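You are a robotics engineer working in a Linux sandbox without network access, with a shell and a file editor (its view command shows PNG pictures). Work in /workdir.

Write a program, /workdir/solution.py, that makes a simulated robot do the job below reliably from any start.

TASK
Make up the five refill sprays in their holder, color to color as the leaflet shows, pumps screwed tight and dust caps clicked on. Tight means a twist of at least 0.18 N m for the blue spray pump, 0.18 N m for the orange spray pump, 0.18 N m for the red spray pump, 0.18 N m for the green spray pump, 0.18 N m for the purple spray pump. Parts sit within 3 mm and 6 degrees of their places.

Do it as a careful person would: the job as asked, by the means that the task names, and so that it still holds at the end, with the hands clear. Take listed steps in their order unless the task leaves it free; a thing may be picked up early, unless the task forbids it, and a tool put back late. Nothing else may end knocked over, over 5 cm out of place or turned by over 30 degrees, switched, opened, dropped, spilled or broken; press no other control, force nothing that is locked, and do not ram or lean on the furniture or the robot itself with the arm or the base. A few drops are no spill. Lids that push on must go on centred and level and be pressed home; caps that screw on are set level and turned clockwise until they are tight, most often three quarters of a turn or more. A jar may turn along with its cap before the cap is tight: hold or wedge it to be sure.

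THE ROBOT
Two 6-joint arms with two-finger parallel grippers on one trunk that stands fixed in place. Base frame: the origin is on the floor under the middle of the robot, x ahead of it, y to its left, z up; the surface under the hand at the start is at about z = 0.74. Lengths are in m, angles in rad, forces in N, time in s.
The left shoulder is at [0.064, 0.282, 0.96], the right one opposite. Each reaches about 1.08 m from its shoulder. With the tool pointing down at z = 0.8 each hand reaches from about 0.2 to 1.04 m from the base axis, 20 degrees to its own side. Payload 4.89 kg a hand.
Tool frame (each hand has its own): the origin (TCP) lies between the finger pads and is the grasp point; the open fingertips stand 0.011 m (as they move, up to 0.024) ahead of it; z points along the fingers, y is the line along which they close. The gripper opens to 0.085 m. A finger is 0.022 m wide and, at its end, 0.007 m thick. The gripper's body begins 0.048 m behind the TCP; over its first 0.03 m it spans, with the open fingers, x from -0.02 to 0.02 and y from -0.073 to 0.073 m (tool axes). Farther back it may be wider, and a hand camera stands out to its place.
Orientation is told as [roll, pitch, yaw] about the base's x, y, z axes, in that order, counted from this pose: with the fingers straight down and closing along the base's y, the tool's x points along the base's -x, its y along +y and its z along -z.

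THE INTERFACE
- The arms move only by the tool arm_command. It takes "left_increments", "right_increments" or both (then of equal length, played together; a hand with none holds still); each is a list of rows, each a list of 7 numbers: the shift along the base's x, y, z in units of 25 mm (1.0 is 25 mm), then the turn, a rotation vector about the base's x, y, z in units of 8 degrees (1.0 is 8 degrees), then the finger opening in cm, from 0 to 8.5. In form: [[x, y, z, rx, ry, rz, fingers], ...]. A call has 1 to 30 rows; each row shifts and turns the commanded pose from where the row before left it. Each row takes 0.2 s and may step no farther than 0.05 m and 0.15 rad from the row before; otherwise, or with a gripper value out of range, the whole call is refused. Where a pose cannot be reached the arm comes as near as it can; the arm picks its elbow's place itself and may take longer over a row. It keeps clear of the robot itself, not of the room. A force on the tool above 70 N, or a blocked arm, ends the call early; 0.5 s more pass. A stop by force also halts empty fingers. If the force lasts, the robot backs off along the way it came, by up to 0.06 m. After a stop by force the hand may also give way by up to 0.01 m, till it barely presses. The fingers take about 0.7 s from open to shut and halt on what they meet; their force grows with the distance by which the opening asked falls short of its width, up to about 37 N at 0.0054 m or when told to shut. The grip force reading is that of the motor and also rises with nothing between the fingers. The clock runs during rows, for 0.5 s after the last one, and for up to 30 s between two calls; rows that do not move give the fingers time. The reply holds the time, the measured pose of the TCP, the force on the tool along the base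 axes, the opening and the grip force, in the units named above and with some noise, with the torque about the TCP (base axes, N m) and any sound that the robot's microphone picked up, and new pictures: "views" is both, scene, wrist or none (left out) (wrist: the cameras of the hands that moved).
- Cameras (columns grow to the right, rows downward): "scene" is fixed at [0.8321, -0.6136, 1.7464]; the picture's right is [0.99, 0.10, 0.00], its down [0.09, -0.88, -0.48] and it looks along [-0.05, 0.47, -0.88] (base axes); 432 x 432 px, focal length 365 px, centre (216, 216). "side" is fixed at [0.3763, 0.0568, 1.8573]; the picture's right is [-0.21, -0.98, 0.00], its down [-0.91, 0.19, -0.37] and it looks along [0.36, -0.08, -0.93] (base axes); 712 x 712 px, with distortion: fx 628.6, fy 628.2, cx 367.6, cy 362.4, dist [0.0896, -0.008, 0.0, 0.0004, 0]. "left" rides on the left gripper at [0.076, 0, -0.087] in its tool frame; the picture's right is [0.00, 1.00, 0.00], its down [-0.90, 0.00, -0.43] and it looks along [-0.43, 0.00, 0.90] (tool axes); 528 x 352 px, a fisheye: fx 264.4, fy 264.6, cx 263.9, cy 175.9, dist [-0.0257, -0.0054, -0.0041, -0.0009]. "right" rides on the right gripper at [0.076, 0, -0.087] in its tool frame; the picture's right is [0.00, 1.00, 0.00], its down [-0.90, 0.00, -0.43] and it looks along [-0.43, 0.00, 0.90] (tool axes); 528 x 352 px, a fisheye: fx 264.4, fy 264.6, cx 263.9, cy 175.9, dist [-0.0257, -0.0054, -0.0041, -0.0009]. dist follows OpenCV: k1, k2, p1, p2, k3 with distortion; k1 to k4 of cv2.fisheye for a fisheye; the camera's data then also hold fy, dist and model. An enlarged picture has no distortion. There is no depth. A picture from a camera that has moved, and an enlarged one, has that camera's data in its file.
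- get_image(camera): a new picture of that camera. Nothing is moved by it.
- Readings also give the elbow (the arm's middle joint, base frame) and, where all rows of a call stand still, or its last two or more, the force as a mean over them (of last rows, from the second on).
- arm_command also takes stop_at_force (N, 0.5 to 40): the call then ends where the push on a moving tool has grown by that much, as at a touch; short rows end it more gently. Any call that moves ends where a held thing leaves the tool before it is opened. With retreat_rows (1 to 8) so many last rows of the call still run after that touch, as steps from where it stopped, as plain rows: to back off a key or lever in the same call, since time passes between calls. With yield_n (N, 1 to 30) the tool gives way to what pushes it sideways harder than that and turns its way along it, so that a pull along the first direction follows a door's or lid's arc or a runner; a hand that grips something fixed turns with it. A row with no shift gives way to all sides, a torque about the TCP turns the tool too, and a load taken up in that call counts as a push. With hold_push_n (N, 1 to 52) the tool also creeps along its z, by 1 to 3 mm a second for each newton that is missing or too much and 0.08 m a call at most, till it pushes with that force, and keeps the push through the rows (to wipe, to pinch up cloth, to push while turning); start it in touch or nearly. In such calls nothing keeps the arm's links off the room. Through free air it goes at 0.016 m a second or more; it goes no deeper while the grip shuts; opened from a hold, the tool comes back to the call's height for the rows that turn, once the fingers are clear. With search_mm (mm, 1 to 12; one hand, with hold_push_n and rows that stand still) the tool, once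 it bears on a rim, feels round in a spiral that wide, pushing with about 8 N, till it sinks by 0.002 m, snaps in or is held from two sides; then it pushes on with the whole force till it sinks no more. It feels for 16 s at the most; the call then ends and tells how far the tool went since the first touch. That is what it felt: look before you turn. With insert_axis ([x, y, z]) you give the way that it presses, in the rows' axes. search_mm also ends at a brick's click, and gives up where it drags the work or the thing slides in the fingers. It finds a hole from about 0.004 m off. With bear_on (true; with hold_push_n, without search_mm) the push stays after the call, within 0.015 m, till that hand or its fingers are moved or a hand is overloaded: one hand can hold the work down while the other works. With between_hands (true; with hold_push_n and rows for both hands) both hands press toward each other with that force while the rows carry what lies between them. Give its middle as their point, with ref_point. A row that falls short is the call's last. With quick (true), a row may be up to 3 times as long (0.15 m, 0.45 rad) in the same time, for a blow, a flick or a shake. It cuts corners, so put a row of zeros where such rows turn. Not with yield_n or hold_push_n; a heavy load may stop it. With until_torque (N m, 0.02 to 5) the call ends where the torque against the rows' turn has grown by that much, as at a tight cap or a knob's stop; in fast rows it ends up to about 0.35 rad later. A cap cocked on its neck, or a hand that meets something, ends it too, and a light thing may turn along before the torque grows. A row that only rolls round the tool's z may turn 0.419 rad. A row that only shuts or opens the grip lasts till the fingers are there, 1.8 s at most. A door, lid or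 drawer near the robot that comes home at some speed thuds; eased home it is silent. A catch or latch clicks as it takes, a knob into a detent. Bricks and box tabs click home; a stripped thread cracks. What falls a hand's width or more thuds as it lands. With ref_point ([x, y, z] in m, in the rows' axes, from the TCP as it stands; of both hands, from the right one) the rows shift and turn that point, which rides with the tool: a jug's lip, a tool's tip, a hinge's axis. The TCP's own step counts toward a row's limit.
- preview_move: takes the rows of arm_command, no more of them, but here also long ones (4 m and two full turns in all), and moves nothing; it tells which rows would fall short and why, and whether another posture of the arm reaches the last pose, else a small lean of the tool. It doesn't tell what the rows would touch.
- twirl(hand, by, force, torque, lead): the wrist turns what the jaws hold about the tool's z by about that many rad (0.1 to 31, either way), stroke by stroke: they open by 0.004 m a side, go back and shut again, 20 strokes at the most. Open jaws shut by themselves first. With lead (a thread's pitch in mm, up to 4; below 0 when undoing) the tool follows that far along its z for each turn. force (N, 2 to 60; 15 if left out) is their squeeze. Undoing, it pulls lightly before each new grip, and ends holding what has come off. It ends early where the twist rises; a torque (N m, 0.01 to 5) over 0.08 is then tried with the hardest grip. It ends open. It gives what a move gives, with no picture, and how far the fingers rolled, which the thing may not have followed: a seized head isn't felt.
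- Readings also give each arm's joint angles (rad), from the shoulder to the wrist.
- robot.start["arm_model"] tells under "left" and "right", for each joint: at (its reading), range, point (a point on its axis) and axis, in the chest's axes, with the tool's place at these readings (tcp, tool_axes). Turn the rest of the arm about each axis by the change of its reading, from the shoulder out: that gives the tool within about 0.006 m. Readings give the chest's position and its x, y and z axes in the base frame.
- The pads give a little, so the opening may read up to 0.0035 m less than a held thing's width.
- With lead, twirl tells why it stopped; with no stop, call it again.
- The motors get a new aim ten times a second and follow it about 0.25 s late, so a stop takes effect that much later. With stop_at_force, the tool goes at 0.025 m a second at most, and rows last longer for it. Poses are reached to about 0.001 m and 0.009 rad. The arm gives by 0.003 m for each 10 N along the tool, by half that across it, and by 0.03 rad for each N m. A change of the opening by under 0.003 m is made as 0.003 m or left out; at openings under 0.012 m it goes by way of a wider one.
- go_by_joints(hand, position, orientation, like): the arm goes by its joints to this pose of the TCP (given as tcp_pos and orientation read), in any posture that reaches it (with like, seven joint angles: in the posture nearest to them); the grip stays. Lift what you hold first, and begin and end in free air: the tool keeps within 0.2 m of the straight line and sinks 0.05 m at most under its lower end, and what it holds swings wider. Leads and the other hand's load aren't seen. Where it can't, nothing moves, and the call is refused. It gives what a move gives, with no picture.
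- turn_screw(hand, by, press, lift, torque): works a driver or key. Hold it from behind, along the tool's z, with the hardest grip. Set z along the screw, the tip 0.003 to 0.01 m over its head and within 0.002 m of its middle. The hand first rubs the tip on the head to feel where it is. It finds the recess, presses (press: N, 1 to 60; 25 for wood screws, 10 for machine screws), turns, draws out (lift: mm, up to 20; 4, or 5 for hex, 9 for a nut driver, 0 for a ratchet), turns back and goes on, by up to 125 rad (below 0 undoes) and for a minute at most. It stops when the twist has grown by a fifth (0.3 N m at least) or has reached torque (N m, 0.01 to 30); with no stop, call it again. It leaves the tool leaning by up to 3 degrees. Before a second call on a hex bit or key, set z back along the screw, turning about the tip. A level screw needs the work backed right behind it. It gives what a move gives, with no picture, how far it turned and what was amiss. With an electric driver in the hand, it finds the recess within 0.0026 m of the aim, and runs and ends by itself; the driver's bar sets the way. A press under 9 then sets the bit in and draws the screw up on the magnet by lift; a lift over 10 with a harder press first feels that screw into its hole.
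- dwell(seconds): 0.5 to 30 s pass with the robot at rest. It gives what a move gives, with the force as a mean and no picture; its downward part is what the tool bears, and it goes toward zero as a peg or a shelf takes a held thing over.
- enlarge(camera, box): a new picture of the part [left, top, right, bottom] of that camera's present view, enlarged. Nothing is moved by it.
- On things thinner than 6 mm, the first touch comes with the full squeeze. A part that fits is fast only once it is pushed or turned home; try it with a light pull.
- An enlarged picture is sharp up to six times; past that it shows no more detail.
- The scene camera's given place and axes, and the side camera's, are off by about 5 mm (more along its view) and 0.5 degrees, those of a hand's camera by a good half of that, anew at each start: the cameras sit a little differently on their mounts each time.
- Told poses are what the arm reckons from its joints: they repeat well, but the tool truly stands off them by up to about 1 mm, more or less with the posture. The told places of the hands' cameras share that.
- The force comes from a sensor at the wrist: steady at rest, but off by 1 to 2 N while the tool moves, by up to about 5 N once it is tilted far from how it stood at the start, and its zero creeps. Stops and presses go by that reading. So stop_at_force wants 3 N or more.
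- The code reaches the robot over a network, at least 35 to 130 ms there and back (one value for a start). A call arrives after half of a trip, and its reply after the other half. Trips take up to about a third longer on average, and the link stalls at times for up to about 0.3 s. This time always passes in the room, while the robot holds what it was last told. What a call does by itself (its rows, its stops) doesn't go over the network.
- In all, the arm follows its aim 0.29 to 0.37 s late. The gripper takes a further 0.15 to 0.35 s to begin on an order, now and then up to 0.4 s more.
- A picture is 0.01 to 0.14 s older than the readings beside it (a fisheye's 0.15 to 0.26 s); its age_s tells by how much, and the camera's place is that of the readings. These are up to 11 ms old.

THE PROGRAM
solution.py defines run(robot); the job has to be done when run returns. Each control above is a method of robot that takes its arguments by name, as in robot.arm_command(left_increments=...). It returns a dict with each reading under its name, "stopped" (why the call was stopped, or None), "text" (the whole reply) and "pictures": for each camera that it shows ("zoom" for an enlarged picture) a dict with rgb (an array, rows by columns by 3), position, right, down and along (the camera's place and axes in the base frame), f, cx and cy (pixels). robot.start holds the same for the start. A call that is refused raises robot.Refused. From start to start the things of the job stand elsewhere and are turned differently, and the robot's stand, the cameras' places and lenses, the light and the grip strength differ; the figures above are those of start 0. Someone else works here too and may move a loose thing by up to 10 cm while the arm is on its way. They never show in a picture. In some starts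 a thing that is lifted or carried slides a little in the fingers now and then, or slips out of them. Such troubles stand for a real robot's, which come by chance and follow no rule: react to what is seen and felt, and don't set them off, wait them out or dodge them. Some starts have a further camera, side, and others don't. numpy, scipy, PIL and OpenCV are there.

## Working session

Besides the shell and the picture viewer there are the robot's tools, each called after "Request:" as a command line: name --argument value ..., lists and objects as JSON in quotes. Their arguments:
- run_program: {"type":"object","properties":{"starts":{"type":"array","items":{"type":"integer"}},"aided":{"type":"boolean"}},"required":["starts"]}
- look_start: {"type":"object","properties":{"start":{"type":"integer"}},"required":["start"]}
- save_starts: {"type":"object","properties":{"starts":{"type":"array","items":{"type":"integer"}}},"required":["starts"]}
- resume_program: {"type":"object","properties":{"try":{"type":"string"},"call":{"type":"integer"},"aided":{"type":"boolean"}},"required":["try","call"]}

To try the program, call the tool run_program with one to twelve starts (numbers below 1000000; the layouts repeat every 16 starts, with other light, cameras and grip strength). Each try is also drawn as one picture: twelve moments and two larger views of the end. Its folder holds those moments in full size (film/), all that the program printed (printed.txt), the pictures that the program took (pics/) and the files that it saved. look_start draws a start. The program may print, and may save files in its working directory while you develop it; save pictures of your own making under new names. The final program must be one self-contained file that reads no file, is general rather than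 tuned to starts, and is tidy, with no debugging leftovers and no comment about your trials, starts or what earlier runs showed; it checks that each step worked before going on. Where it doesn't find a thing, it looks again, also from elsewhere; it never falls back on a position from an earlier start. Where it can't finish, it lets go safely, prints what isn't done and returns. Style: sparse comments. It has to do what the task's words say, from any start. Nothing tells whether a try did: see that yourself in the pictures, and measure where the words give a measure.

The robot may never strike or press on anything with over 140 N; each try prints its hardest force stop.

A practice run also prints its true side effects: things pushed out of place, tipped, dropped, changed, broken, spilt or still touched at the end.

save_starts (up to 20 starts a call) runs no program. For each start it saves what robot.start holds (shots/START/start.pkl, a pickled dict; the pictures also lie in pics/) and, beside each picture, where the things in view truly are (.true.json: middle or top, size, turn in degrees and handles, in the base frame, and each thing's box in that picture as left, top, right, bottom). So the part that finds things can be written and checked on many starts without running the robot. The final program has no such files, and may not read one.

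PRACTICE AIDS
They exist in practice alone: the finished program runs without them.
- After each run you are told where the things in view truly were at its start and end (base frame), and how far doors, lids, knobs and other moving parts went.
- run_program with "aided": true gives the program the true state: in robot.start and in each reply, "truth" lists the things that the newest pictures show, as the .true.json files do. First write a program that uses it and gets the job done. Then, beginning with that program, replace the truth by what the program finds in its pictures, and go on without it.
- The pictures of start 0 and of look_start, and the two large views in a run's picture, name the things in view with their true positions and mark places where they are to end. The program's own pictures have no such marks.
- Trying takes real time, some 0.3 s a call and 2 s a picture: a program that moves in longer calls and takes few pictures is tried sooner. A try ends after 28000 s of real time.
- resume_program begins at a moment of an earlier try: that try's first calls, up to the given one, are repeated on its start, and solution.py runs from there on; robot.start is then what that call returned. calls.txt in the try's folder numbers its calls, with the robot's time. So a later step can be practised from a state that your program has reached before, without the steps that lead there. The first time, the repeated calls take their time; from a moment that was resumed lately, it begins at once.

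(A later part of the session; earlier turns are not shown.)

```bash
cd /workdir && cat src/30_view.py src/50_world.py
```

```text
# ---------------------------------------------------------------- pictures

HUES = {"red": (-14, 10.5, 0.3), "orange": (10.5, 40, 0.45), "green": (85, 135, 0.18),
        "blue": (205, 232, 0.25), "purple": (250, 292, 0.21)}


class Camera:
    """What is known of a hand camera: its place on the tool and its colour cast."""

    def __init__(self, picture, tool):
        self.lens = picture
        self.told = inverse(tool) @ frame(picture["position"], picture["along"], picture["right"])
        self.error = np.eye(4)
        self.gains = np.ones(3)

    def at(self, tool):
        return tool @ self.told @ self.error

    def pixel(self, tool, points):
        """Where points lie in the fisheye picture."""
        p, lens = apply(inverse(self.at(tool)), points), self.lens
        off = norm(p[..., :2]) + 1e-9
        angle = np.arctan2(off, p[..., 2])
        bent = angle * (1 + sum(k * np.minimum(angle, 1.3) ** (2 * i + 2) for i, k in enumerate(lens["dist"])))
        return p[..., :2] * (lens["f"] * bent / off)[..., None] + [lens["cx"], lens["cy"]]


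class View:
    """An undistorted picture from a hand camera."""

    def __init__(self, picture, camera, robot_solids):
        self.rgb, self.camera, self.robot = picture["rgb"], camera, robot_solids
        self.told = frame(picture["position"], picture["along"], picture["right"])
        self.f, self.centre = picture["f"], np.array([picture["cx"], picture["cy"]]) - 0.5
        self.size = np.array(self.rgb.shape[1::-1])
        self.smooth = cv2.GaussianBlur(self.rgb, (0, 0), 0.8)
        self.masks = self.grey = None
        spots = lattice(*[(np.arange(44) + 0.5) * n / 44 for n in self.size], 0)[:, :2]
        free = np.isinf(robot_solids.first_hit(self.eye, self.rays(spots))).reshape(44, 44)
        self.clear = cv2.resize(cv2.erode(np.uint8(255) * free, np.ones((3, 3))), tuple(self.size))

    @property
    def T(self):
        return self.told @ self.camera.error

    @property
    def eye(self):
        return self.T[:3, 3]

    def project(self, points):
        T = self.T
        p = (points - T[:3, 3]) @ T[:3, :3]
        return self.f * p[..., :2] / np.maximum(p[..., 2:], 1e-3) + self.centre

    def rays(self, pixels):
        return np.column_stack([(pixels - self.centre) / self.f, np.ones(len(pixels))]) @ self.T[:3, :3].T

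    def inside(self, pixels, margin=2):
        return ((pixels > margin) & (pixels < self.size - 1 - margin)).all(-1)

    def sees(self, points, solids, slack=0.003):
        seen = self.inside(self.project(points))
        if seen.any():
            rays = points - self.eye
            seen[seen] = (solids + self.robot).first_hit(self.eye, rays[seen]) > (1 - slack / norm(rays))[seen]
        return seen

    def scale(self, point):
        """Pixels to a metre at this point."""
        return self.f / max((point - self.eye) @ self.T[:3, 2], 0.02)

    def shade(self):
        if self.grey is None:
            self.grey = np.log(self.smooth.min(2) * np.float32(self.camera.gains[1]) + 8)
        return self.grey

    def mask(self, colour):
        if self.masks is None:
            hue, purity, value = cv2.split(cv2.cvtColor(
                (self.smooth * self.camera.gains).astype(np.float32), cv2.COLOR_RGB2HSV))
            hue = (hue + 30) % 360 - 30
            self.masks = {name: np.uint8(255) * ((hue > low) & (hue <= high) & (purity > least) & (purity * value > 9))
                          for name, (low, high, least) in HUES.items()}
            self.masks["any"] = cv2.morphologyEx(np.max(list(self.masks.values()), 0), cv2.MORPH_CLOSE,
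                                                 np.ones((1 + 2 * int(self.f / 130),) * 2))
        return self.masks[colour]


def sample(image, pixels):
    """The image's values at these pixels, in any array shape."""
    count = pixels[..., 0].size
    flat = np.resize(pixels.reshape(-1, 2), (-(-count // 256), 256, 2)).astype(np.float32)
    values = cv2.remap(image, flat, None, cv2.INTER_LINEAR, borderMode=cv2.BORDER_REPLICATE)
    return values.reshape(-1, *image.shape[2:])[:count].reshape(pixels.shape[:-1] + image.shape[2:]).astype(np.float32)


def visible_edges(view, shape, T, others):
    """Indices of the edge samples that show, with their pixels and their normals in the picture."""
    point, along, first, second, flags = shape.edges.transpose(1, 0, 2)
    to_eye = unit(apply(inverse(T), view.eye) - point)
    a, b = (first * to_eye).sum(1), (second * to_eye).sum(1)
    index = np.flatnonzero(((flags[:, 1] > 0) & (a * b < 0)) | ((flags[:, 0] > 0) & (a > 0.08) & (b > 0.08)))
    world = apply(T, point[index])
    seen = view.sees(world, shape.solids.grown(-0.0006).at(T) + others, np.where(shape.sunk[index], 0.012, 0.001))
    index, world = index[seen], world[seen]
    pixel = view.project(world)
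    step = view.project(world + 1e-4 * along[index] @ T[:3, :3].T) - pixel
    return index, pixel, unit(step[:, ::-1] * [1, -1])


def find_edges(image, pixel, normal, reach, falling=False):
    """How far along each normal the nearest clear edge lies, and its strength."""
    stride = max(0.6, reach / 12)
    steps = np.arange(-14, 15) * stride
    side = normal[:, ::-1] * [1, -1]
    spots = (pixel[:, None, None] + steps[:, None, None] * normal[:, None, None]
             + np.array([-1.5, 0, 1.5])[:, None] * side[:, None, None])
    profile = sample(image, spots).mean(2)
    change = profile[:, :-2] - profile[:, 2:]
    change = np.maximum(change, 0) if falling else norm(change)
    before, here, after = change[:, :-2], change[:, 1:-1], change[:, 2:]
    peaks = here * (here >= before) * (here >= after)
    best = (np.sqrt(peaks) * np.exp(-0.7 * (steps[2:-2] / reach) ** 2)).argmax(1)
    before, here, after, peak = (v[np.arange(len(best)), best] for v in (before, here, after, peaks))
    fine = np.clip(0.5 * (after - before) / (2 * here - before - after + 1e-6), -0.5, 0.5)
    return steps[best + 2] + fine * stride, peak


def match_edges(view, shape, T, others, reach, colour=None):
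    """Pair a shape's edges with the picture's; a search over 2 mm goes by the colour's borders, if given.

    Gives the samples' indices, normals, found pixels and weights, and the picture's scale.
    """
    index, pixel, normal = visible_edges(view, shape, T, others)
    scale = view.scale(T[:3, 3])
    colour = reach > 0.002 and colour
    if colour and len(index):
        behind, ahead = (shape.shows_colour(T, view.eye, view.rays(pixel + side * 0.0012 * scale * normal))
                         for side in (-1, 1))
        normal[ahead] *= -1
        index, pixel, normal = (v[behind != ahead] for v in (index, pixel, normal))
    if not len(index):
        return index, normal, pixel, np.zeros(0), scale
    image = view.mask(colour) if colour else view.smooth
    offset, strength = find_edges(image, pixel, normal, max(reach * scale, 1.5), falling=bool(colour))
    weight = np.clip((strength - 3) / 12, 0, 1)
    return index, normal, pixel + offset[:, None] * normal, weight, scale


def solve(residuals, weights, width, prior, start):
    """One robust Gauss-Newton step; prior gives each parameter's spread about zero."""
    r = residuals(start)
    J = np.stack([(residuals(start + 1e-5 * e) - r) / 1e-5 for e in np.eye(len(start))], 1)
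    step = np.zeros(len(start))
    for _ in range(4):
        w = weights / (1 + ((r + J @ step) / width) ** 2) ** 2 / (4 * width ** 2)
        step = -np.linalg.solve((J.T * w) @ J + np.diag(prior ** -2.0), (J.T * w) @ r + start / prior ** 2)
    return start + step


def fit(shape, T0, views, others, stages, spread, colour=None, axes=np.eye(4)):
    """Move a shape from T0 onto the edges that the views show.

    Each stage is a search reach. Spread says how far the pose may shift along and turn about the
    given axes. Returns the pose and the share of its edges that were found.
    """
    def moved(x):
        T = pose(turn=axes[:3, :3] @ x[3:]) @ T0
        T[:3, 3] = T0[:3, 3] + axes[:3, :3] @ x[:3]
        return T

    x, support = np.zeros(6), 0.0
    for reach in stages:
        pairs = [(view, *match_edges(view, shape, moved(x), others, reach, colour))
                 for view in views]
        weights = np.concatenate([p[4] for p in pairs] + [np.zeros(0)])
        if weights.sum() < 6:
            return moved(x), 0.0

        def residuals(x):
            T = moved(x)
            return np.concatenate([((view.project(apply(T, shape.edges[index, 0])) - found) * normal).sum(1) / scale
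                                   for view, index, normal, found, _, scale in pairs])

        pixel = np.concatenate([np.full(len(p[1]), 1 / p[5]) for p in pairs])
        x = solve(residuals, weights, np.maximum(0.35 * reach, 0.5 * pixel), np.asarray(spread, float), x)
        support = np.mean(np.sqrt(weights) * (np.abs(residuals(x)) < np.maximum(0.0005, 0.9 * pixel)))
    return moved(x), support


def calibrate(camera, views, shape, T0):
    """Correct the camera's place on the tool, so that all its views agree about one shape."""
    x = np.zeros(12)
    prior = np.array([0.003] * 3 + [0.005] * 3 + [0.02, 0.02, 0.0007, 0.003, 0.003, 0.05])

    def place(x):
        camera.error = pose(x[:3], x[3:6])
        return T0 @ pose(x[6:9], x[9:])

    for reach in (0.014, 0.01, 0.006, 0.003, 0.002, 0.001, 0.0007):
        T = place(x)
        pairs = [(view, *match_edges(view, shape, T, Solids(), reach, "any")) for view in views]

        def residuals(x):
            T = place(x)
            return np.concatenate([((view.project(apply(T, shape.edges[index, 0])) - found) * normal).sum(1) / scale
                                   for view, index, normal, found, _, scale in pairs])

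        x = solve(residuals, np.concatenate([p[4] for p in pairs]), 0.35 * reach, prior, x)
    return place(x), np.mean(np.abs(residuals(x)) < 0.0006)


# ---------------------------------------------------------------- finding the parts

class Part:
    def __init__(self, colour, kind):
        self.colour, self.kind, self.shape = colour, kind, SHAPES[kind]
        self.T = None
        self.score = 0.0
        self.seated = False
        self.done = False
        self.failures = 0

    def __str__(self):
        return f"{self.colour} {self.kind}"

    @property
    def solids(self):
        return self.shape.solids.at(self.T)

    @property
    def middle(self):
        """The middle of the coloured piece."""
        return apply(self.T, self.shape.middle)


def agreement(shape, T, colour, views, others, same):
    """How well a shape's coloured outline matches that colour in the views, and how much of it shows.

    Others may hide it; same are the known things of its colour.
    """
    both = either = shown = 0.0
    corners = apply(T, shape.corners)
    coloured, plain, halo = shape.coloured.at(T), shape.plain.at(T), shape.coloured.grown(0.007).at(T)
    for view in views:
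        low, high = (pick(view.project(corners), 0) for pick in (np.min, np.max))
        pixels = lattice(*np.linspace(low, high, 26).T, 0)[:, :2]
        rays, eye = view.rays(pixels), view.eye
        own, white = coloured.first_hit(eye, rays), plain.first_hit(eye, rays)
        depth = np.where(np.isfinite(own), own, halo.first_hit(eye, rays))
        open_ = view.inside(pixels) & ((others + view.robot).first_hit(eye, rays) > depth)
        expected = open_ & (own < white)
        around = open_ & ~expected & np.isinf(same.grown(0.002).first_hit(eye, rays))
        found = sample(view.mask(colour), pixels) / 255
        size = (own < white).sum() + 1
        both += found[expected].sum() / size
        either += (expected.sum() + found[around].sum()) / size
        shown += expected.sum() / size
    return both / (either + 0.02), shown


def resting_poses(kind, tipped):
    """The ways a part can rest: the height of its coloured middle over the ground, and its turns."""
    middle = SHAPES[kind].middle[2]
    half, radius = HALF_LENGTHS[kind], WIDTHS[kind] / 2
    yaws = np.radians((0, 22, 45, 68) if kind == "bottle" else (0,))
    standing = (-0.007 if kind == "pump" else half) + middle, [frame(0 * UP, UP, level(a)) for a in yaws]
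    lying = radius, [frame(0 * UP, level(a), UP) for a in np.radians(np.arange(0, 360, 30))]
    upturned = half - middle, [frame(0 * UP, -UP, level(a)) for a in yaws]
    return [standing, lying, upturned][:3 if tipped else 1 + (kind == "pump")]


def tube_poses(middle, views, others):
    """Poses of a lying pump about its collar that put its dip tube on a bright line."""
    yaw, rise, aside = lattice(np.radians(np.arange(0, 360, 2.5)), (-0.3, 0, 0.15), (-0.003, 0, 0.003)).T
    axis = np.column_stack([np.cos(yaw) * np.cos(rise), np.sin(yaw) * np.cos(rise), np.sin(rise)])
    centre = middle + aside[:, None] * unit(np.cross(axis, UP))
    points = centre[:, None] - np.linspace(0.02, 0.068, 7)[:, None] * axis[:, None]
    total, count = np.zeros(len(yaw)), np.full(len(yaw), 5.0)
    for view in views:
        seen = view.sees(points.reshape(-1, 3), others).reshape(len(yaw), -1)
        side = 0.0035 * unit(np.cross(axis, middle - view.eye))[:, None]
        left, on, right = (sample(view.shade(), view.project(points + s * side)) for s in (-1, 0, 1))
        total += (seen * np.clip(on - np.maximum(left, right), -0.03, 0.1)).sum(1)
        count += seen.sum(1)
    score, found = total / count, []
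    for _ in range(3):
        best = score.argmax()
        found.append(frame(centre[best] - SHAPES["pump"].middle[2] * axis[best], axis[best], UP))
        score[axis @ axis[best] > 0.94] = -1
    return found


def best_views(views, point, others):
    """The few views that show a point best."""
    views = [view for view in views if view.inside(view.project(point), -20)]
    return sorted(views, key=lambda view: -view.scale(point) * (1 + view.sees(point[None], others)[0]))[:5]


class World:
    def __init__(self):
        self.parts = {(colour, kind): Part(colour, kind) for kind in KINDS for colour in COLOURS}
        self.table = self.holder = self.leaflet = None
        self.trays = []

    def known(self, without=()):
        return [part for part in self.parts.values() if part.T is not None and part not in without]

    def stack(self, colour):
        """What is in the holder of one colour."""
        return [part for part in self.known() if part.colour == colour and part.seated]

    def ground(self):
        """What things can rest on."""
        return (box((self.table[0, 0], -2, 0), (2, 2, TABLE)) + SHAPES["holder"].plain.at(self.holder)
                + join(SHAPES["tray"].solids.at(T) for T, _ in self.trays))

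    def furniture(self):
        return (self.ground() + join(sockets.at(T) for T, sockets in self.trays)
                + SHAPES["leaflet"].solids.at(self.leaflet))

    def walls(self):
        """The walls behind the table and to its right, and whatever stands to its left."""
        (_, right), (back, left) = self.table
        return (box((back - 0.01, -2, 0), (3, 2, 3)) + box((-1, -3, 0), (3, right - 0.005, 3))
                + box((0, left + 0.03, 0), (3, 3, TABLE + 0.16)))

    def solids(self, without=()):
        return self.furniture() + join(part.solids for part in self.known(without))

    def painted(self, colour, without=()):
        """Everything known that shows this colour."""
        label = SHAPES["holder"].coloured[[COLOURS.index(colour)]].at(self.holder)
        return (label + SHAPES["leaflet"].solids[:1].grown(0.004).at(self.leaflet)
                + join(part.solids for part in self.known(without) if part.colour == colour))

    def height_under(self, point):
        return point[2] - min(self.ground().first_hit(point, -UP[None])[0], point[2] - TABLE)

    def seat(self, part):
        """The pose in which a part belongs."""
        bottle = self.parts[part.colour, "bottle"]
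        if bottle.seated and part is not bottle:
            return bottle.T @ pose((SEATS[part.kind] - SEATS["bottle"]) * UP)
        return self.holder @ pose(POCKETS[part.colour] + SEATS[part.kind] * UP)

    def move_holder(self, T):
        for part in self.known():
            if part.seated:
                part.T = T @ inverse(self.holder) @ part.T
        self.holder = T

    def judge(self, part, T, views, stages, shift=0.008):
        """Fit a part to the views from a guess; gives the pose, a score up to 1, and how much shows."""
        others = self.solids([part]).grown(-0.0005)
        lean = 0.15 if abs(T[2, 2]) < 0.985 else 0.03
        T, support = fit(part.shape, T, views, others, stages, (shift, shift, shift / 2, lean, lean, 0.4), part.colour)
        match, shown = agreement(part.shape, T, part.colour, views, others, self.painted(part.colour, [part]))
        sunk = min(self.ground().gaps(apply(T, part.shape.body)).min(), apply(T, part.shape.points)[:, 2].min() - TABLE)
        return T, match * (0.65 + 0.35 * support) + 30 * min(sunk + 0.005, 0), shown

    def settle(self, part, T, views, reach):
        """Judge a guess, and for a lying pump the other ways that it could point."""
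        best = self.judge(part, T, views, [step for step in (0.012, 0.008, 0.005, 0.003, 0.002, 0.001) if step <= reach])
        if part.kind == "pump" and abs(T[2, 2]) < 0.7 and 0.25 < best[1] < 0.85:
            for T in tube_poses(apply(best[0], part.shape.middle), views, self.solids([part])):
                best = max(best, self.judge(part, T, views, (0.003, 0.002, 0.002, 0.001)), key=lambda found: found[1])
        return best

    def patches(self, colour, views):
        """Each view's mask of what is not accounted for in a colour, and its patches: ray and area."""
        painted, found = self.painted(colour).grown(0.003), []
        for view in views:
            mask = view.mask(colour)[::2, ::2].copy()
            if len(rows):
                rays = view.rays(2.0 * np.column_stack([columns, rows]))
                mask[rows, columns] = 255 * np.isinf((painted + view.robot).first_hit(view.eye, rays))
            patches = []
            for outline in cv2.findContours(mask, cv2.RETR_EXTERNAL, cv2.CHAIN_APPROX_SIMPLE)[0]:
                if cv2.contourArea(outline) > 3:
                    hull = cv2.convexHull(outline)
                    cv2.fillConvexPoly(mask, hull, 255)
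                    moments = cv2.moments(hull)
                    centre = np.array([[moments["m10"], moments["m01"]]]) / moments["m00"]
                    patches.append((view.rays(2 * centre)[0], 4 * moments["m00"]))
            found.append((view, cv2.GaussianBlur(mask, (0, 0), view.f / 100), patches))
        return found

    def seeds(self, kind, height, patches):
        """Places at a height over the ground where the views agree on a patch fit for this kind."""
        usual = {"bottle": 0.0035, "pod": 0.0006, "pump": 0.0009, "cap": 0.0008}[kind]
        points, merit = [], []
        for view, _, found in patches:
            for (ray, area), ground in itertools.product(found, TABLE + np.array([0, 0.004, 0.04, 0.072])):
                point = view.eye + ray * (ground + height - view.eye[2]) / min(ray[2], -0.1)
                share = area / view.scale(point) ** 2 / norm(ray) / usual
                if (0.08 < share < 4 and np.all(point[:2] > self.table[0]) and np.all(point[:2] < self.table[1])
                        and abs(self.height_under(point + 0.002 * UP) - ground) < (0.002 if ground < 0.77 else 0.032)):
                    points.append(point)
                    merit.append(-0.3 * abs(np.log(share)))
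        if not points:
            return []
        points, solids = np.array(points), self.solids()
        seen = np.array([view.sees(points, solids) for view, _, _ in patches])
        covered = np.array([sample(mask, view.project(points) / 2) / 255 for view, mask, _ in patches])
        votes = (seen * covered).sum(0) / (seen.sum(0) + 0.3)
        kept = []
        for i in np.argsort(-(votes + merit)):
            if (votes[i] > 0.3 or seen[:, i].sum() < 2) and all(norm(points[i] - other) > 0.009 for other in kept):
                kept.append(points[i])
        return kept[:5]

    def guesses(self, part, patches, tipped):
        """Scored poses of a part that would account for some of the patches."""
        others, same, rough = self.solids([part]), self.painted(part.colour, [part]), []
        for height, turns in resting_poses(part.kind, tipped):
            for point in self.seeds(part.kind, height, patches):
                views = best_views([view for view, _, _ in patches], point, others)
                poses = [shifted(turn, point - apply(turn, part.shape.middle)) for turn in turns]
                scores = [agreement(part.shape, T, part.colour, views[:3], others, same)[0] for T in poses]
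                rough.append((max(scores), poses[np.argmax(scores)], views))
        found = []
        for match, T, views in sorted(rough, key=lambda guess: -guess[0])[:5 if tipped else 3]:
            if match > 0.25:
                T, score, shown = self.settle(part, T, views, 0.012)
                if shown > 0.45:
                    found.append((score - 0.04 * (part.kind != "pump" and T[2, 2] < 0.9), part, T))
        return found

    def discover(self, views, doubtful=()):
        """Find the lost parts, the surest first since they hide others; doubtful ones move only if clearly seen."""
        for kinds, least, tipped in ((KINDS[:1], 0.65, False), (KINDS, 0.72, False), (KINDS, 0.6, True), (KINDS, 0.45, True)):
            for colour in COLOURS:
                wanted = [part for part in (self.parts[colour, kind] for kind in kinds)
                          if part.T is None or (part in doubtful and not tipped)]
                patches = self.patches(colour, views) if wanted else None
                found = [guess for part in wanted for guess in self.guesses(part, patches, tipped)]
                for score, part, T in sorted(found, key=lambda guess: -guess[0]):
                    taken = join(other.solids for other in self.known([part]))
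                    room = taken.gaps(apply(T, np.vstack([part.shape.body, part.shape.middle]))).min(initial=1)
                    if score > least and part in wanted and room > -0.005:
                        part.T, part.score = T, score
                        wanted.remove(part)

    def update(self, views, focus):
        """Bring what lies around a point up to date with new views of it."""
        for i, (T, sockets) in enumerate(self.trays):
            if norm(T[:3, 3] - focus) < 0.22:
                T, support = fit(SHAPES["tray"], T, views, join(part.solids for part in self.known()),
                                 (0.005, 0.003, 0.002, 0.001), (0.002, 0.002, 0.0003, 0.0005, 0.0005, 0.015))
                if support > 0.5:
                    self.trays[i] = T, sockets
        doubtful = []
        for part in self.known():
            if not part.seated:
                near = best_views(views, part.middle, self.solids([part]))
                T, score, shown = self.settle(part, part.T, near, 0.008) if near else (None, 0, 0)
                if shown < 0.7:
                    doubtful.append(part)
                else:
                    part.T, part.score = T if score > 0.62 else None, score
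        self.discover(views, doubtful)
```

```bash
cd /workdir && cat src/60_plan.py; cat dev/dbg.py; cat dev/build.py
```

```text
# ---------------------------------------------------------------- planning

NO_LOAD = np.zeros((0, 3))
FAR = 0.03
SIGHT = unit((-0.25, 0, 0.97))
# Shifts and turns that may bring a part out from under something, the smallest first.
ESCAPES = sorted(([*distance * level(bearing) + min(slope * distance, 0.06) * UP, yaw]
                  for distance, bearing, slope, yaw in itertools.product(
                      (0.02, 0.035, 0.05, 0.07, 0.1), np.radians(np.arange(0, 360, 20)), (0, 0.4, 1), (0, 0.6, -0.6))),
                 key=lambda step: np.linalg.norm(step[:3]) + 0.15 * abs(step[3]))


@functools.cache
def hand_skin(millimetres):
    """Points on the hand, in clusters with a middle and a reach each."""
    points = np.vstack([fingers(millimetres / 1000).skin(0.006), PALM.skin(0.011)])
    layer = np.digitize(points[:, 2], (-0.085, -0.025))
    clusters = [points[layer == i] for i in range(3)]
    return [(p, p.mean(0), norm(p - p.mean(0)).max()) for p in clusters]


class Line:
    """A straight move that turns about the upright the way the wrist can, keeping level things level."""

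    def __init__(self, hand, A, B):
        self.A, self.shift = A, B[:3, 3] - A[:3, 3]
        _, _, z, w = Rotation.from_rotvec(rotation_between(A, B)).as_quat()
        self.yaw = 2 * np.arctan2(z, w)
        self.swing = rotation_between(A, pose(turn=-self.yaw * UP) @ B)
        if abs(self.yaw) > 0.3:
            rolls = [joints(hand, self.at(t))[0][5] for t in np.linspace(0, 1, 7)]
            if np.abs(np.diff(rolls)).max() > np.pi:
                self.yaw -= 2 * np.pi * np.sign(self.yaw)
        self.turn = np.hypot(self.yaw, norm(self.swing))

    def at(self, t):
        T = pose(turn=t * self.yaw * UP) @ pose(turn=t * self.swing) @ self.A
        T[:3, 3] = self.A[:3, 3] + t * self.shift
        return T


class Space:
    """What one arm has to keep clear of."""

    def __init__(self, hand, solids):
        self.hand, self.solids = hand, solids

    def gap(self, T, points, middle=None, reach=None):
        if not len(points):
            return FAR
        if middle is None:
            middle, reach = points.mean(0), 0.07
        return self.solids.near(apply(T, middle), reach + FAR).gaps(apply(T, points)).min(initial=FAR)

    def room(self, T, width):
        """The least gap around the hand and arm; below zero where the pose is out of reach."""
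        if not in_reach(joints(self.hand, T)[0]):
            return -1.0
        capsules = links(self.hand, T)
        cores = np.concatenate([np.linspace(a, b, 6) for a, b, _ in capsules])
        gaps = self.solids.gaps(cores).min(0) - np.repeat([radius for _, _, radius in capsules], 6) - 0.01
        return min(gaps.min(), *(self.gap(T, *cluster) for cluster in hand_skin(round(width * 1000))))

    def sweep(self, poses, width, need, load=NO_LOAD, load_need=None):
        """The least room on the way through the poses, or -1 as soon as it is under the need."""
        least, load_need = FAR, need if load_need is None else load_need
        for A, B in zip(poses, poses[1:]):
            line, t = Line(self.hand, A, B), 0.0
            length = norm(line.shift) + 0.15 * line.turn + 1e-6
            while True:
                T = line.at(t)
                room, gap = self.room(T, width), self.gap(T, load)
                if room < need or gap < load_need:
                    return -1.0
                least = min(least, room)
                if t == 1:
                    break
                t = min(1, t + (0.005 + max(min(room, gap), 0)) / length)
        return least

    def route(self, A, B, width, load=NO_LOAD):
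        """The poses that lead from A to B, as low as there is room for."""
        def free(poses):
            ends = [T for T in (poses[0], poses[-1]) if T is A or T is B]
            return self.sweep(poses, width, min([0.015] + [self.room(T, width) - 0.002 for T in ends]), load,
                              min([0.015] + [self.gap(T, load) - 0.002 for T in ends])) > -1

        if min(self.room(T, width) for T in (A, B)) == -1:
            return None
        if free([A, B]):
            return [B]
        for pull, rise in sorted(itertools.product((0, 0.07, 0.15, 0.25), (0, 0.03, 0.06, 0.1, 0.15, 0.22)), key=sum):
            height = max(A[2, 3], B[2, 3]) + rise
            a, b = (shifted(T, [-min(pull, max(T[0, 3] - 0.5, 0)), 0, height - T[2, 3]]) for T in (A, B))
            if free([A, a]) and free([b, B]) and free([a, b]):
                return [a, b, B]
        return None

    def way_in(self, T, width, need):
        """The pose from which open fingers come straight to T, and the room they have."""
        if self.room(T, width) >= need:
            for back in (-T[:3, 2], UP):
                start = shifted(T, 0.055 * back)
                room = self.sweep([T, start], width, need)
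                if room > 0:
                    return start, room
        return None, -1.0

    def way_out(self, T, width, load, need, standing):
        """The poses that lift a held part clear: straight up, or first out from under something."""
        clear = (rise for rise in (0.007, 0.025) if not standing or self.gap(shifted(T, rise * UP), load) > 0.002)
        raised, lifted = shifted(T, next(clear, 0.07) * UP), shifted(T, 0.08 * UP)
        heights = apply(T, load)[:, 2]
        top = load[heights > heights.max() - 0.01]
        if self.sweep([T, lifted], width, need, top if standing else load, min(self.gap(T, load), 0.002) - 0.0005) > 0:
            if standing or self.sweep([shifted(T, 0.02 * UP), lifted], width, need, load, 0.003) > 0:
                return [lifted]
        if self.sweep([T, raised], width, need) < 0:
            return None
        for *shift, yaw in ESCAPES:
            out = shifted(raised @ pose(turn=yaw * raised[2, :3]), shift)
            up = shifted(out, max(lifted[2, 3] - out[2, 3], 0.01) * UP)
            if all(self.gap(shifted(out, share * (up - out)[:3, 3]), load) > 0.005 for share in (0.6, 0.3, 0.8)):
                begun = Line(self.hand, raised, out).at(0.01 / norm(np.array(shift)))
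                if self.sweep([up, out, begun], width, need + 0.001, load, 0.0025) > 0 and self.room(begun, width) > need:
                    return [raised, out, up]
        return None


class Grip:
    """A way to take a part: the tool's pose in the part's frame, and what it is good for."""

    def __init__(self, part, hand, T, width, cost, firm):
        self.part, self.hand, self.width, self.firm = part, hand, width, firm
        self.G = inverse(part.T) @ T
        self.slant = tilt(-self.G[:3, 2])
        self.fits = firm and self.slant < (1.1 if part.kind == "pump" else 0.55 if part.kind == "cap" else 0.85)
        self.cost = cost + 1.2 * self.slant ** 2 * self.fits - 0.8 * SIDES[hand] * T[1, 3] + 0.1 * abs(joints(hand, T)[0][5])
        self.opening = self.start = self.lift = None

    @property
    def load(self):
        return apply(inverse(self.G), self.part.shape.points)

    def shut(self, tool):
        """Take the grip from where the part lay as the fingers shut: they centre it and square it up."""
        planned, seen = inverse(self.G), inverse(tool) @ self.part.T
        if self.firm:
            axis, middle = seen[:3, 2] * (1, 0, 1), apply(seen, self.part.shape.middle) * (1, 0, 1)
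            seen = frame(middle, axis, planned[:3, 0]) @ pose(-self.part.shape.middle)
        self.G = inverse(seen)


# Where on its axis a part is held, and how far the fingertips pass that point.
HOLDS = {"bottle": (0.019, (0.01,)), "pod": (0.0139, (0.0035, 0.001)), "pump": (0.019, (0.006, 0.002)),
         "cap": (0.004, (0.007, 0.002))}
# How far over its seat a part begins to enter.
ENTRIES = {"bottle": 0.03, "pod": 0.0278, "pump": 0.0807, "cap": 0.0217}


def tool_pose(point, closing, lean, width, beyond):
    """The tool's pose with its fingertips so far beyond a point, leaning about the closing line."""
    z = apply(pose(turn=lean * closing), unit(np.cross(closing, np.cross(closing, UP))))
    return frame(point + (beyond - fingertip(width)) * z, z, np.cross(closing, z))


def grips(part):
    """All ways to take a part, the best first."""
    T, axis = part.T, part.T[:3, 2]
    lying = abs(axis[2]) < 0.7
    base = frame(T[:3, 3], axis, UP + 0.01 * X)

    def across(base, angles):
        lines = [base[:3, :3] @ level(angle) for angle in np.radians(angles)]
        return [line for line in lines if abs(line[2]) < min(abs(other[2]) for other in lines) + 0.15]

    around = across(base, np.arange(0, 360, 15))
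    closings = across(T, (0, 90, 180, 270)) if part.kind == "bottle" else around
    height, depths = HOLDS[part.kind]
    holds = [(height, closings, WIDTHS[part.kind], depth, 0.8 * i, True) for i, depth in enumerate(depths)]
    if part.kind == "bottle":
        holds += [(0.0425, around, 0.0236, 0.003, 1.5, False)]
    if part.kind == "pump" and lying:
        holds += [(z, around, 0.004, 0.005, 1.2 - 10 * z, False) for z in (-0.01, -0.028, -0.043)]
        holds += [(0.0465, around, 0.014, 0.004, 1.5, False), (height, (axis, -axis), 0.024, -0.01, 2.5, False)]
    found = []
    for z, lines, width, depth, cost, firm in holds:
        for hand, closing, lean in itertools.product(SIDES, lines, np.radians(np.arange(-60, 61, 7.5 if lying else 15))):
            tool = tool_pose(apply(T, z * UP), closing, lean, width, depth)
            if in_reach(joints(hand, tool)[0]):
                found.append(Grip(part, hand, tool, width, cost + 0.7 * lean ** 2, firm))
    return sorted(found, key=lambda grip: grip.cost)


def pinches(part, random):
    """Makeshift grips, drawn at random, that are only good for getting a part out of a tight place."""
    points, axis = part.solids.skin(0.002), part.T[:3, 2]
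    found = []
    for _ in range(30000):
        closing = level(random.uniform(0, 2 * np.pi)) + random.normal(0, 0.2) * UP
        closing, lean = unit(closing), random.uniform(-1.2, 1.2)
        askew = min(np.arcsin(abs(closing @ axis)), np.arccos(abs(closing @ axis)))
        if askew > 0.4:
            continue
        T = tool_pose(points[random.integers(len(points))] + random.normal(0, 0.005, 3), closing, lean, 0.02, 0)
        x, y, z = apply(inverse(T), points).T
        outside = np.maximum(np.abs(x) - 0.011, z - fingertip(0.02))
        pinched, brushed = outside < -0.0025, outside < 0.0015
        if pinched.sum() < 8 or np.ptp(y[brushed]) > min(np.ptp(y[pinched]) + 0.002, 0.06):
            continue
        low, high = y[pinched].min(), y[pinched].max()
        ends = [np.column_stack([x, z])[pinched & (np.abs(y - end) < 0.0008)] for end in (low, high)]
        apart = max(cv2.pointPolygonTest(cv2.convexHull(np.float32(a)), tuple(point), True)
                    for a, b in (ends, ends[::-1]) for point in b[::max(1, len(b) // 6)])
        if -apart < 0.3 * (high - low):
            T = T @ pose((0, (low + high) / 2, fingertip(0.02) - fingertip(high - low)))
            cost = 3 + 3 * askew + 0.7 * lean ** 2 - 0.3 * np.log(pinched.sum())
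            found += [Grip(part, hand, T, high - low, cost, False) for hand in SIDES if in_reach(joints(hand, T)[0])]
    return sorted(found, key=lambda grip: grip.cost)


def crowding(room):
    return 2.5 * max(0, 1 - room / 0.007) ** 2


class Planner:
    def __init__(self, world, parked):
        self.world, self.parked = world, parked
        self.need, self.random = 0.0015, np.random.default_rng(0)

    def space(self, hand, without=()):
        other = "left" if hand == "right" else "right"
        return Space(hand, self.world.solids(without) + self.world.walls()
                     + arm_solids(other, self.parked[other], 0.085).grown(0.03))

    def try_pick(self, grip, space):
        """Work out the way to and from a grip; gives its cost, which is inf where there is no room."""
        T = grip.part.T @ grip.G
        if space.room(T, grip.width) < self.need:
            return np.inf
        best = np.inf
        for gap, cost in ((0.007, 0), (0.0035, 0.6)):
            opening = max(grip.width + 2 * gap, 0.014)
            start, room = space.way_in(T, opening, self.need) if cost < best else (None, 0)
            if start is not None and cost + crowding(room) < best:
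                best, grip.opening, grip.start = cost + crowding(room), opening, start
        grip.lift = best < np.inf and space.way_out(T, grip.width, grip.load, self.need, grip.part.T[2, 2] > 0.95)
        return grip.cost + best if grip.lift else np.inf

    def best_pick(self, part, candidates, follow_up, without=()):
        """The cheapest of these grips that has room and a follow-up, with that follow-up."""
        spaces = {hand: self.space(hand, [part, *without]) for hand in SIDES}
        best, least, known = None, np.inf, {}
        for grip in candidates:
            if grip.cost >= least:
                break
            key = (grip.hand, *np.round([*grip.G[2], grip.width], 3))
            if known.get(key, True) is None:
                continue
            cost = self.try_pick(grip, spaces[grip.hand])
            if cost < least:
                if key not in known:
                    known[key] = follow_up(grip)
                if known[key] is not None:
                    best, least = grip, cost
        return best

    def set_down(self, grip, T, space, rise):
        """Whether a held part can be let down to T and let go; gives the room, the opening and the way back."""
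        tool = T @ grip.G
        opening = max(grip.width + 0.009, 0.014)
        back, room = space.way_in(tool, opening, 0.003)
        if back is not None:
            room = min(room, space.sweep([tool, shifted(tool, rise * UP)], grip.width, 0.003))
        return room, opening, back

    def fitting(self, grip, without=(), near=None):
        """The best pose of a held part in its seat, of those that differ by a turn about its axis."""
        part, world = grip.part, self.world
        stack, seat = world.stack(part.colour), world.seat(part)
        space = self.space(grip.hand, [part, *stack, *without])
        loose = join(other.solids for other in world.known([part, *without]) if not other.seated)
        column = lattice(0, 0, np.arange(0, ENTRIES[part.kind] + 0.03, 0.01))[:, None] + apply(seat, part.shape.points)
        if loose.gaps(column.reshape(-1, 3)).min(initial=1) < 0:
            return None
        own = Space(grip.hand, join(other.solids for other in stack))
        options = []
        for yaw in np.radians(np.arange(0, 360, 90 if part.kind == "bottle" else 15)):
            T = seat @ pose(turn=yaw * UP)
            angles = joints(grip.hand, T @ grip.G)[0]
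            if in_reach(angles):
                options.append((0.1 * abs(angles[5] - (near or 0)) + 0.3 * abs(angles[4] - np.pi / 2), T))
        best, least = None, np.inf
        for cost, T in sorted(options, key=lambda option: option[0]):
            if cost < least and min(own.gap(T @ grip.G, *c) for c in hand_skin(round(grip.width * 1000))) > -0.0025:
                room = self.set_down(grip, T, space, ENTRIES[part.kind] + 0.03)[0]
                if room > 0 and cost + crowding(room - 0.004) < least:
                    best, least = T, cost + crowding(room - 0.004)
        return best

    def direct(self, part, without=(), hands=SIDES):
        """A grip that takes a part straight to its seat."""
        candidates = [grip for grip in grips(part) if grip.fits and grip.hand in hands]
        return self.best_pick(part, candidates, lambda grip: self.fitting(grip, without), without)

    def spots(self, part):
        """Open places on the table, the best first."""
        world = self.world
        places = lattice(np.arange(world.table[0, 0] + 0.1, 0.85, 0.025), np.arange(-0.35, 0.4, 0.025), TABLE + 0.01)
        gaps = world.solids([part])[1:].gaps(places).min(0)
        merit = 4 * np.minimum(gaps, 0.11) - 0.5 * norm(places[:, :2] - (0.56, 0)) - 0.2 * norm(places - part.T[:3, 3])
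        kept = []
        for i in np.argsort(-merit):
            if gaps[i] > 0.04 and len(kept) < 4 and all(norm(places[i] - other) > 0.08 for other in kept):
                kept.append(places[i])
        return kept

    def staging(self, grip, onward=True):
        """A pose on the open table to set a held part down in; with onward, one that leads on to its seat."""
        part, space = grip.part, self.space(grip.hand, [grip.part])
        standing = part.kind != "pump" and grip.slant < 1.1
        along = grip.G[:3, 2] if part.kind != "bottle" else np.round(unit(grip.G[:3, 2] * (1, 1, 0)))
        for spot, yaw in itertools.product(self.spots(part), np.radians((180, 135, 225, 90, 270, 45, 315, 0))):
            if standing:
                T = frame([*spot[:2], TABLE + HALF_LENGTHS[part.kind]], UP, level(yaw))
            else:
                T = frame([*spot[:2], TABLE + WIDTHS[part.kind] / 2], level(yaw), UP) @ inverse(frame(0 * UP, UP, -along))
            lifted = shifted(T, 0.02 * UP)
            if space.gap(lifted, part.shape.points) > 0.012 and self.set_down(grip, shifted(T, 0.002 * UP), space, 0.05)[0] > 0:
                before, part.T = part.T, T
                leads_on = not onward or self.direct(part)
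                part.T = before
                if leads_on:
                    return T
        return None

    def pick(self, part):
        """The next grip on the way to seating a part, and whether it is only to set something down elsewhere."""
        grip = self.direct(part)
        if grip:
            return grip, False
        grip = self.best_pick(part, grips(part), self.staging)
        seat = self.world.seat(part)[:3, 3]
        loose = [(min(norm(other.middle - part.middle), norm(other.middle - seat)), other)
                 for other in self.world.known([part]) if not other.seated]
        loose = [other for distance, other in sorted(loose, key=lambda pair: pair[0]) if distance < 0.13]
        for count, other in enumerate(loose, 1):
            if not grip and (self.direct(part, loose[:count]) or self.best_pick(part, grips(part), self.staging, loose[:count])):
                grip = self.best_pick(other, grips(other), self.aside)
        grip = grip or self.best_pick(part, pinches(part, self.random), self.aside)
        for other in loose:
            grip = grip or self.best_pick(other, grips(other), self.aside)
        if not grip:
            raise Trouble(f"there is no room to take the {part}")
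        return grip, True

    def aside(self, grip):
        return self.staging(grip, onward=False)

    def turning(self, part, arms):
        """The hand and pose for screwing a pump down from above."""
        options = []
        for hand, roll in itertools.product(SIDES, np.arange(-1.5, 1.6, 0.5)):
            space, point = self.space(hand, self.world.stack(part.colour)), apply(part.T, 0.032 * UP)
            room = min(space.room(rolled(hand, point - THREAD_LENGTH * UP, -UP, roll + turn), 0.045)
                       for turn in np.arange(-1.2, 1.3, 0.3))
            idle = arms[hand].off(PARKED[hand]) < 0.01
            options.append((min(room, 0.012) - 0.001 * abs(roll) - 0.002 * idle, room, hand, rolled(hand, point, -UP, roll)))
        _, room, hand, T = max(options, key=lambda option: option[0])
        if room < 0.002:
            raise Trouble(f"there is no room to turn the {part}")
        return hand, T

    def viewpoint(self, arm, point, targets, taken, without=(), distance=0.22):
        """A pose and route from which the camera sees the most of some points, from a new side."""
        space, solids = self.space(arm.hand), self.world.solids(without)
        aim = frame(arm.camera.told[:3, 3], SIGHT, X)
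        options = []
        for lean, bearing in [(0, 0), *itertools.product((0.35, 0.65, 0.95), np.radians(np.arange(0, 360, 30)))]:
            out = np.cos(lean) * UP + np.sin(lean) * level(bearing)
            apart = min([np.arccos(min(out @ unit(eye - point), 1)) for eye in taken] + [0.7])
            for reach in (distance, 1.35 * distance):
                eye = point + reach * out
                seen = np.mean(solids.first_hit(eye, targets - eye) > 0.99)
                for yaw in np.radians(np.arange(0, 360, 60)):
                    T = frame(eye, -out, level(yaw)) @ inverse(aim)
                    effort = norm(rotation_between(arm.T, T)) + 3 * norm(T[:3, 3] - arm.T[:3, 3])
                    options.append((0.06 * effort + 0.25 * lean + 3 * reach - 2 * seen - 1.5 * apart, T))
        for _, T in sorted(options, key=lambda option: option[0]):
            if space.room(T, arm.opening) > 0.02:
                route = space.route(arm.T, T, arm.opening)
                if route:
                    return route
        return None


# dev helpers
import pickle as _pk, builtins as _bi, time as _tm, traceback as _tb
np.set_printoptions(precision=4, suppress=True, linewidth=250)
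_D = dict(f=None, n=0, t=0.0, job=None, robot=None, saves=0)
def dbg(*a):
    if _D['f']: _bi.print('[%d %.0fs]' % (_D['n'], _D['t']), *[('%.3f' % x if isinstance(x, float) else np.round(x, 3 if np.abs(x).max(initial=0) < 1.5 else 1) if isinstance(x, np.ndarray) else x) for x in a], file=_D['f'])
def print(*a): dbg('PRINT', *a); _bi.print(*a)
class _Robot:
    pass
def dbg_start(robot):
    _D['f'] = open('dbg.txt', 'w', buffering=1); _D['moves'] = open('moves.txt', 'w', buffering=1); _D['views'] = open('views.pkl', 'wb'); _D['states'] = open('states.pkl', 'wb'); _D['robot'] = robot
    for name in ('arm_command', 'enlarge', 'get_image', 'twirl', 'dwell', 'preview_move', 'go_by_joints'):
        def wrap(fn, name=name):
            def g(*a, **k):
                _D['n'] += 1; _D['k'] = {q: v for q, v in k.items() if 'incr' not in q}; _D['k']['call'] = name
                return fn(*a, **k)
            return g
        setattr(robot, name, wrap(getattr(robot, name)))
def dbg_job(job): _D['job'] = job
def dbg_read(arm):
    if not _D['f']: return
    r, h = arm.reply, arm.hand; _D['t'] = r['t']
    extra = {k: v for k, v in r.items() if not k.startswith(('left', 'right', 'chest')) and k not in ('t', 'text', 'truth', 'pictures', 'arm_model') and v is not None}
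    _bi.print(_D['n'], r['t'], h[0], r[h + '_tcp_pos'], r[h + '_orientation'], 'F', r[h + '_force'], 'M', r[h + '_moment'], 'w', r[h + '_grip_width'], 'q6', r[h + '_joint angles'][-1], _D.get('k'), extra, file=_D['moves'])
    if extra: dbg('  reply', h[0], r[h + '_tcp_pos'], 'F', r[h + '_force'], 'w', r[h + '_grip_width'], str(extra)[:260])
def _state():
    job = _D['job']; W = job.world
    return dict(n=_D['n'], table=W.table, holder=W.holder, leaflet=W.leaflet, trays=[(a, b.T, b.size) for a, b in W.trays],
                parts={k: p.T for k, p in W.parts.items()}, flags={k: (p.seated, p.done, p.failures, p.score) for k, p in W.parts.items()},
                cams={h: (a.camera.told, a.camera.error, a.camera.gains) for h, a in job.arms.items()},
                held=job.held and ((job.held.part.colour, job.held.part.kind), job.held.hand, job.held.G, job.held.width))
def dbg_view(arm, picture, view):
    if not _D['f']: return
    e = {k: v for k, v in picture.items() if k != 'rgb'}
    e.update(jpg=cv2.imencode('.webp', picture['rgb'], [cv2.IMWRITE_WEBP_QUALITY, 97])[1].tobytes(), hand=arm.hand, pose=(arm.T[:3, 3].copy(), arm.T[:3, :3].copy()), w=arm.width, n=_D['n'], tag=_tb.extract_stack()[-3].name + '/' + _tb.extract_stack()[-4].name, state=_state())
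    _pk.dump(e, _D['views']); _D['views'].flush()
def dbg_parts(world, point=None):
    for p in world.parts.values():
        if p.T is None: dbg('   LOST', p)
        elif not p.seated and (point is None and p.score < .6 or point is not None and norm(p.middle - point) < .03): dbg('   part', p, p.T[:3, 3], 'axis', p.T[:3, 2].round(2), float(p.score))
def dbg_hand(arm, part, expected, loose, T, slid, support):
    R = arm.T[:3, :3].T
    f = lambda T: '%s %.1fdeg' % ((R @ (T - expected)[:3, 3] * 1000).round(2), np.degrees((R @ rotation_between(expected, T))[1]))
    dbg('inhand', part, 'loose', f(loose), 'final', f(T), 'slid %.2f' % (slid * 1000), float(support))
def dbg_end(job):
    _pk.dump(_state(), _D['states']); _D['states'].flush()
import glob,sys,re
mode=sys.argv[1] if len(sys.argv)>1 else 'dev'
F=sorted(glob.glob('/workdir/src/*.py')); src=[open(f).read() for f in F]
if mode=='final':
    s=''.join(l for l in ''.join(src).splitlines(True) if not l.rstrip().endswith('# dbg'))
else:
    s=src[0]+open('/workdir/dev/dbg.py').read()+''.join(src[1:])
    if mode!='dev': s+=open('/workdir/dev/'+mode).read()
open('/workdir/solution.py','w').write(s); compile(s,'solution.py','exec'); print(len(s.splitlines()),'lines')
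```

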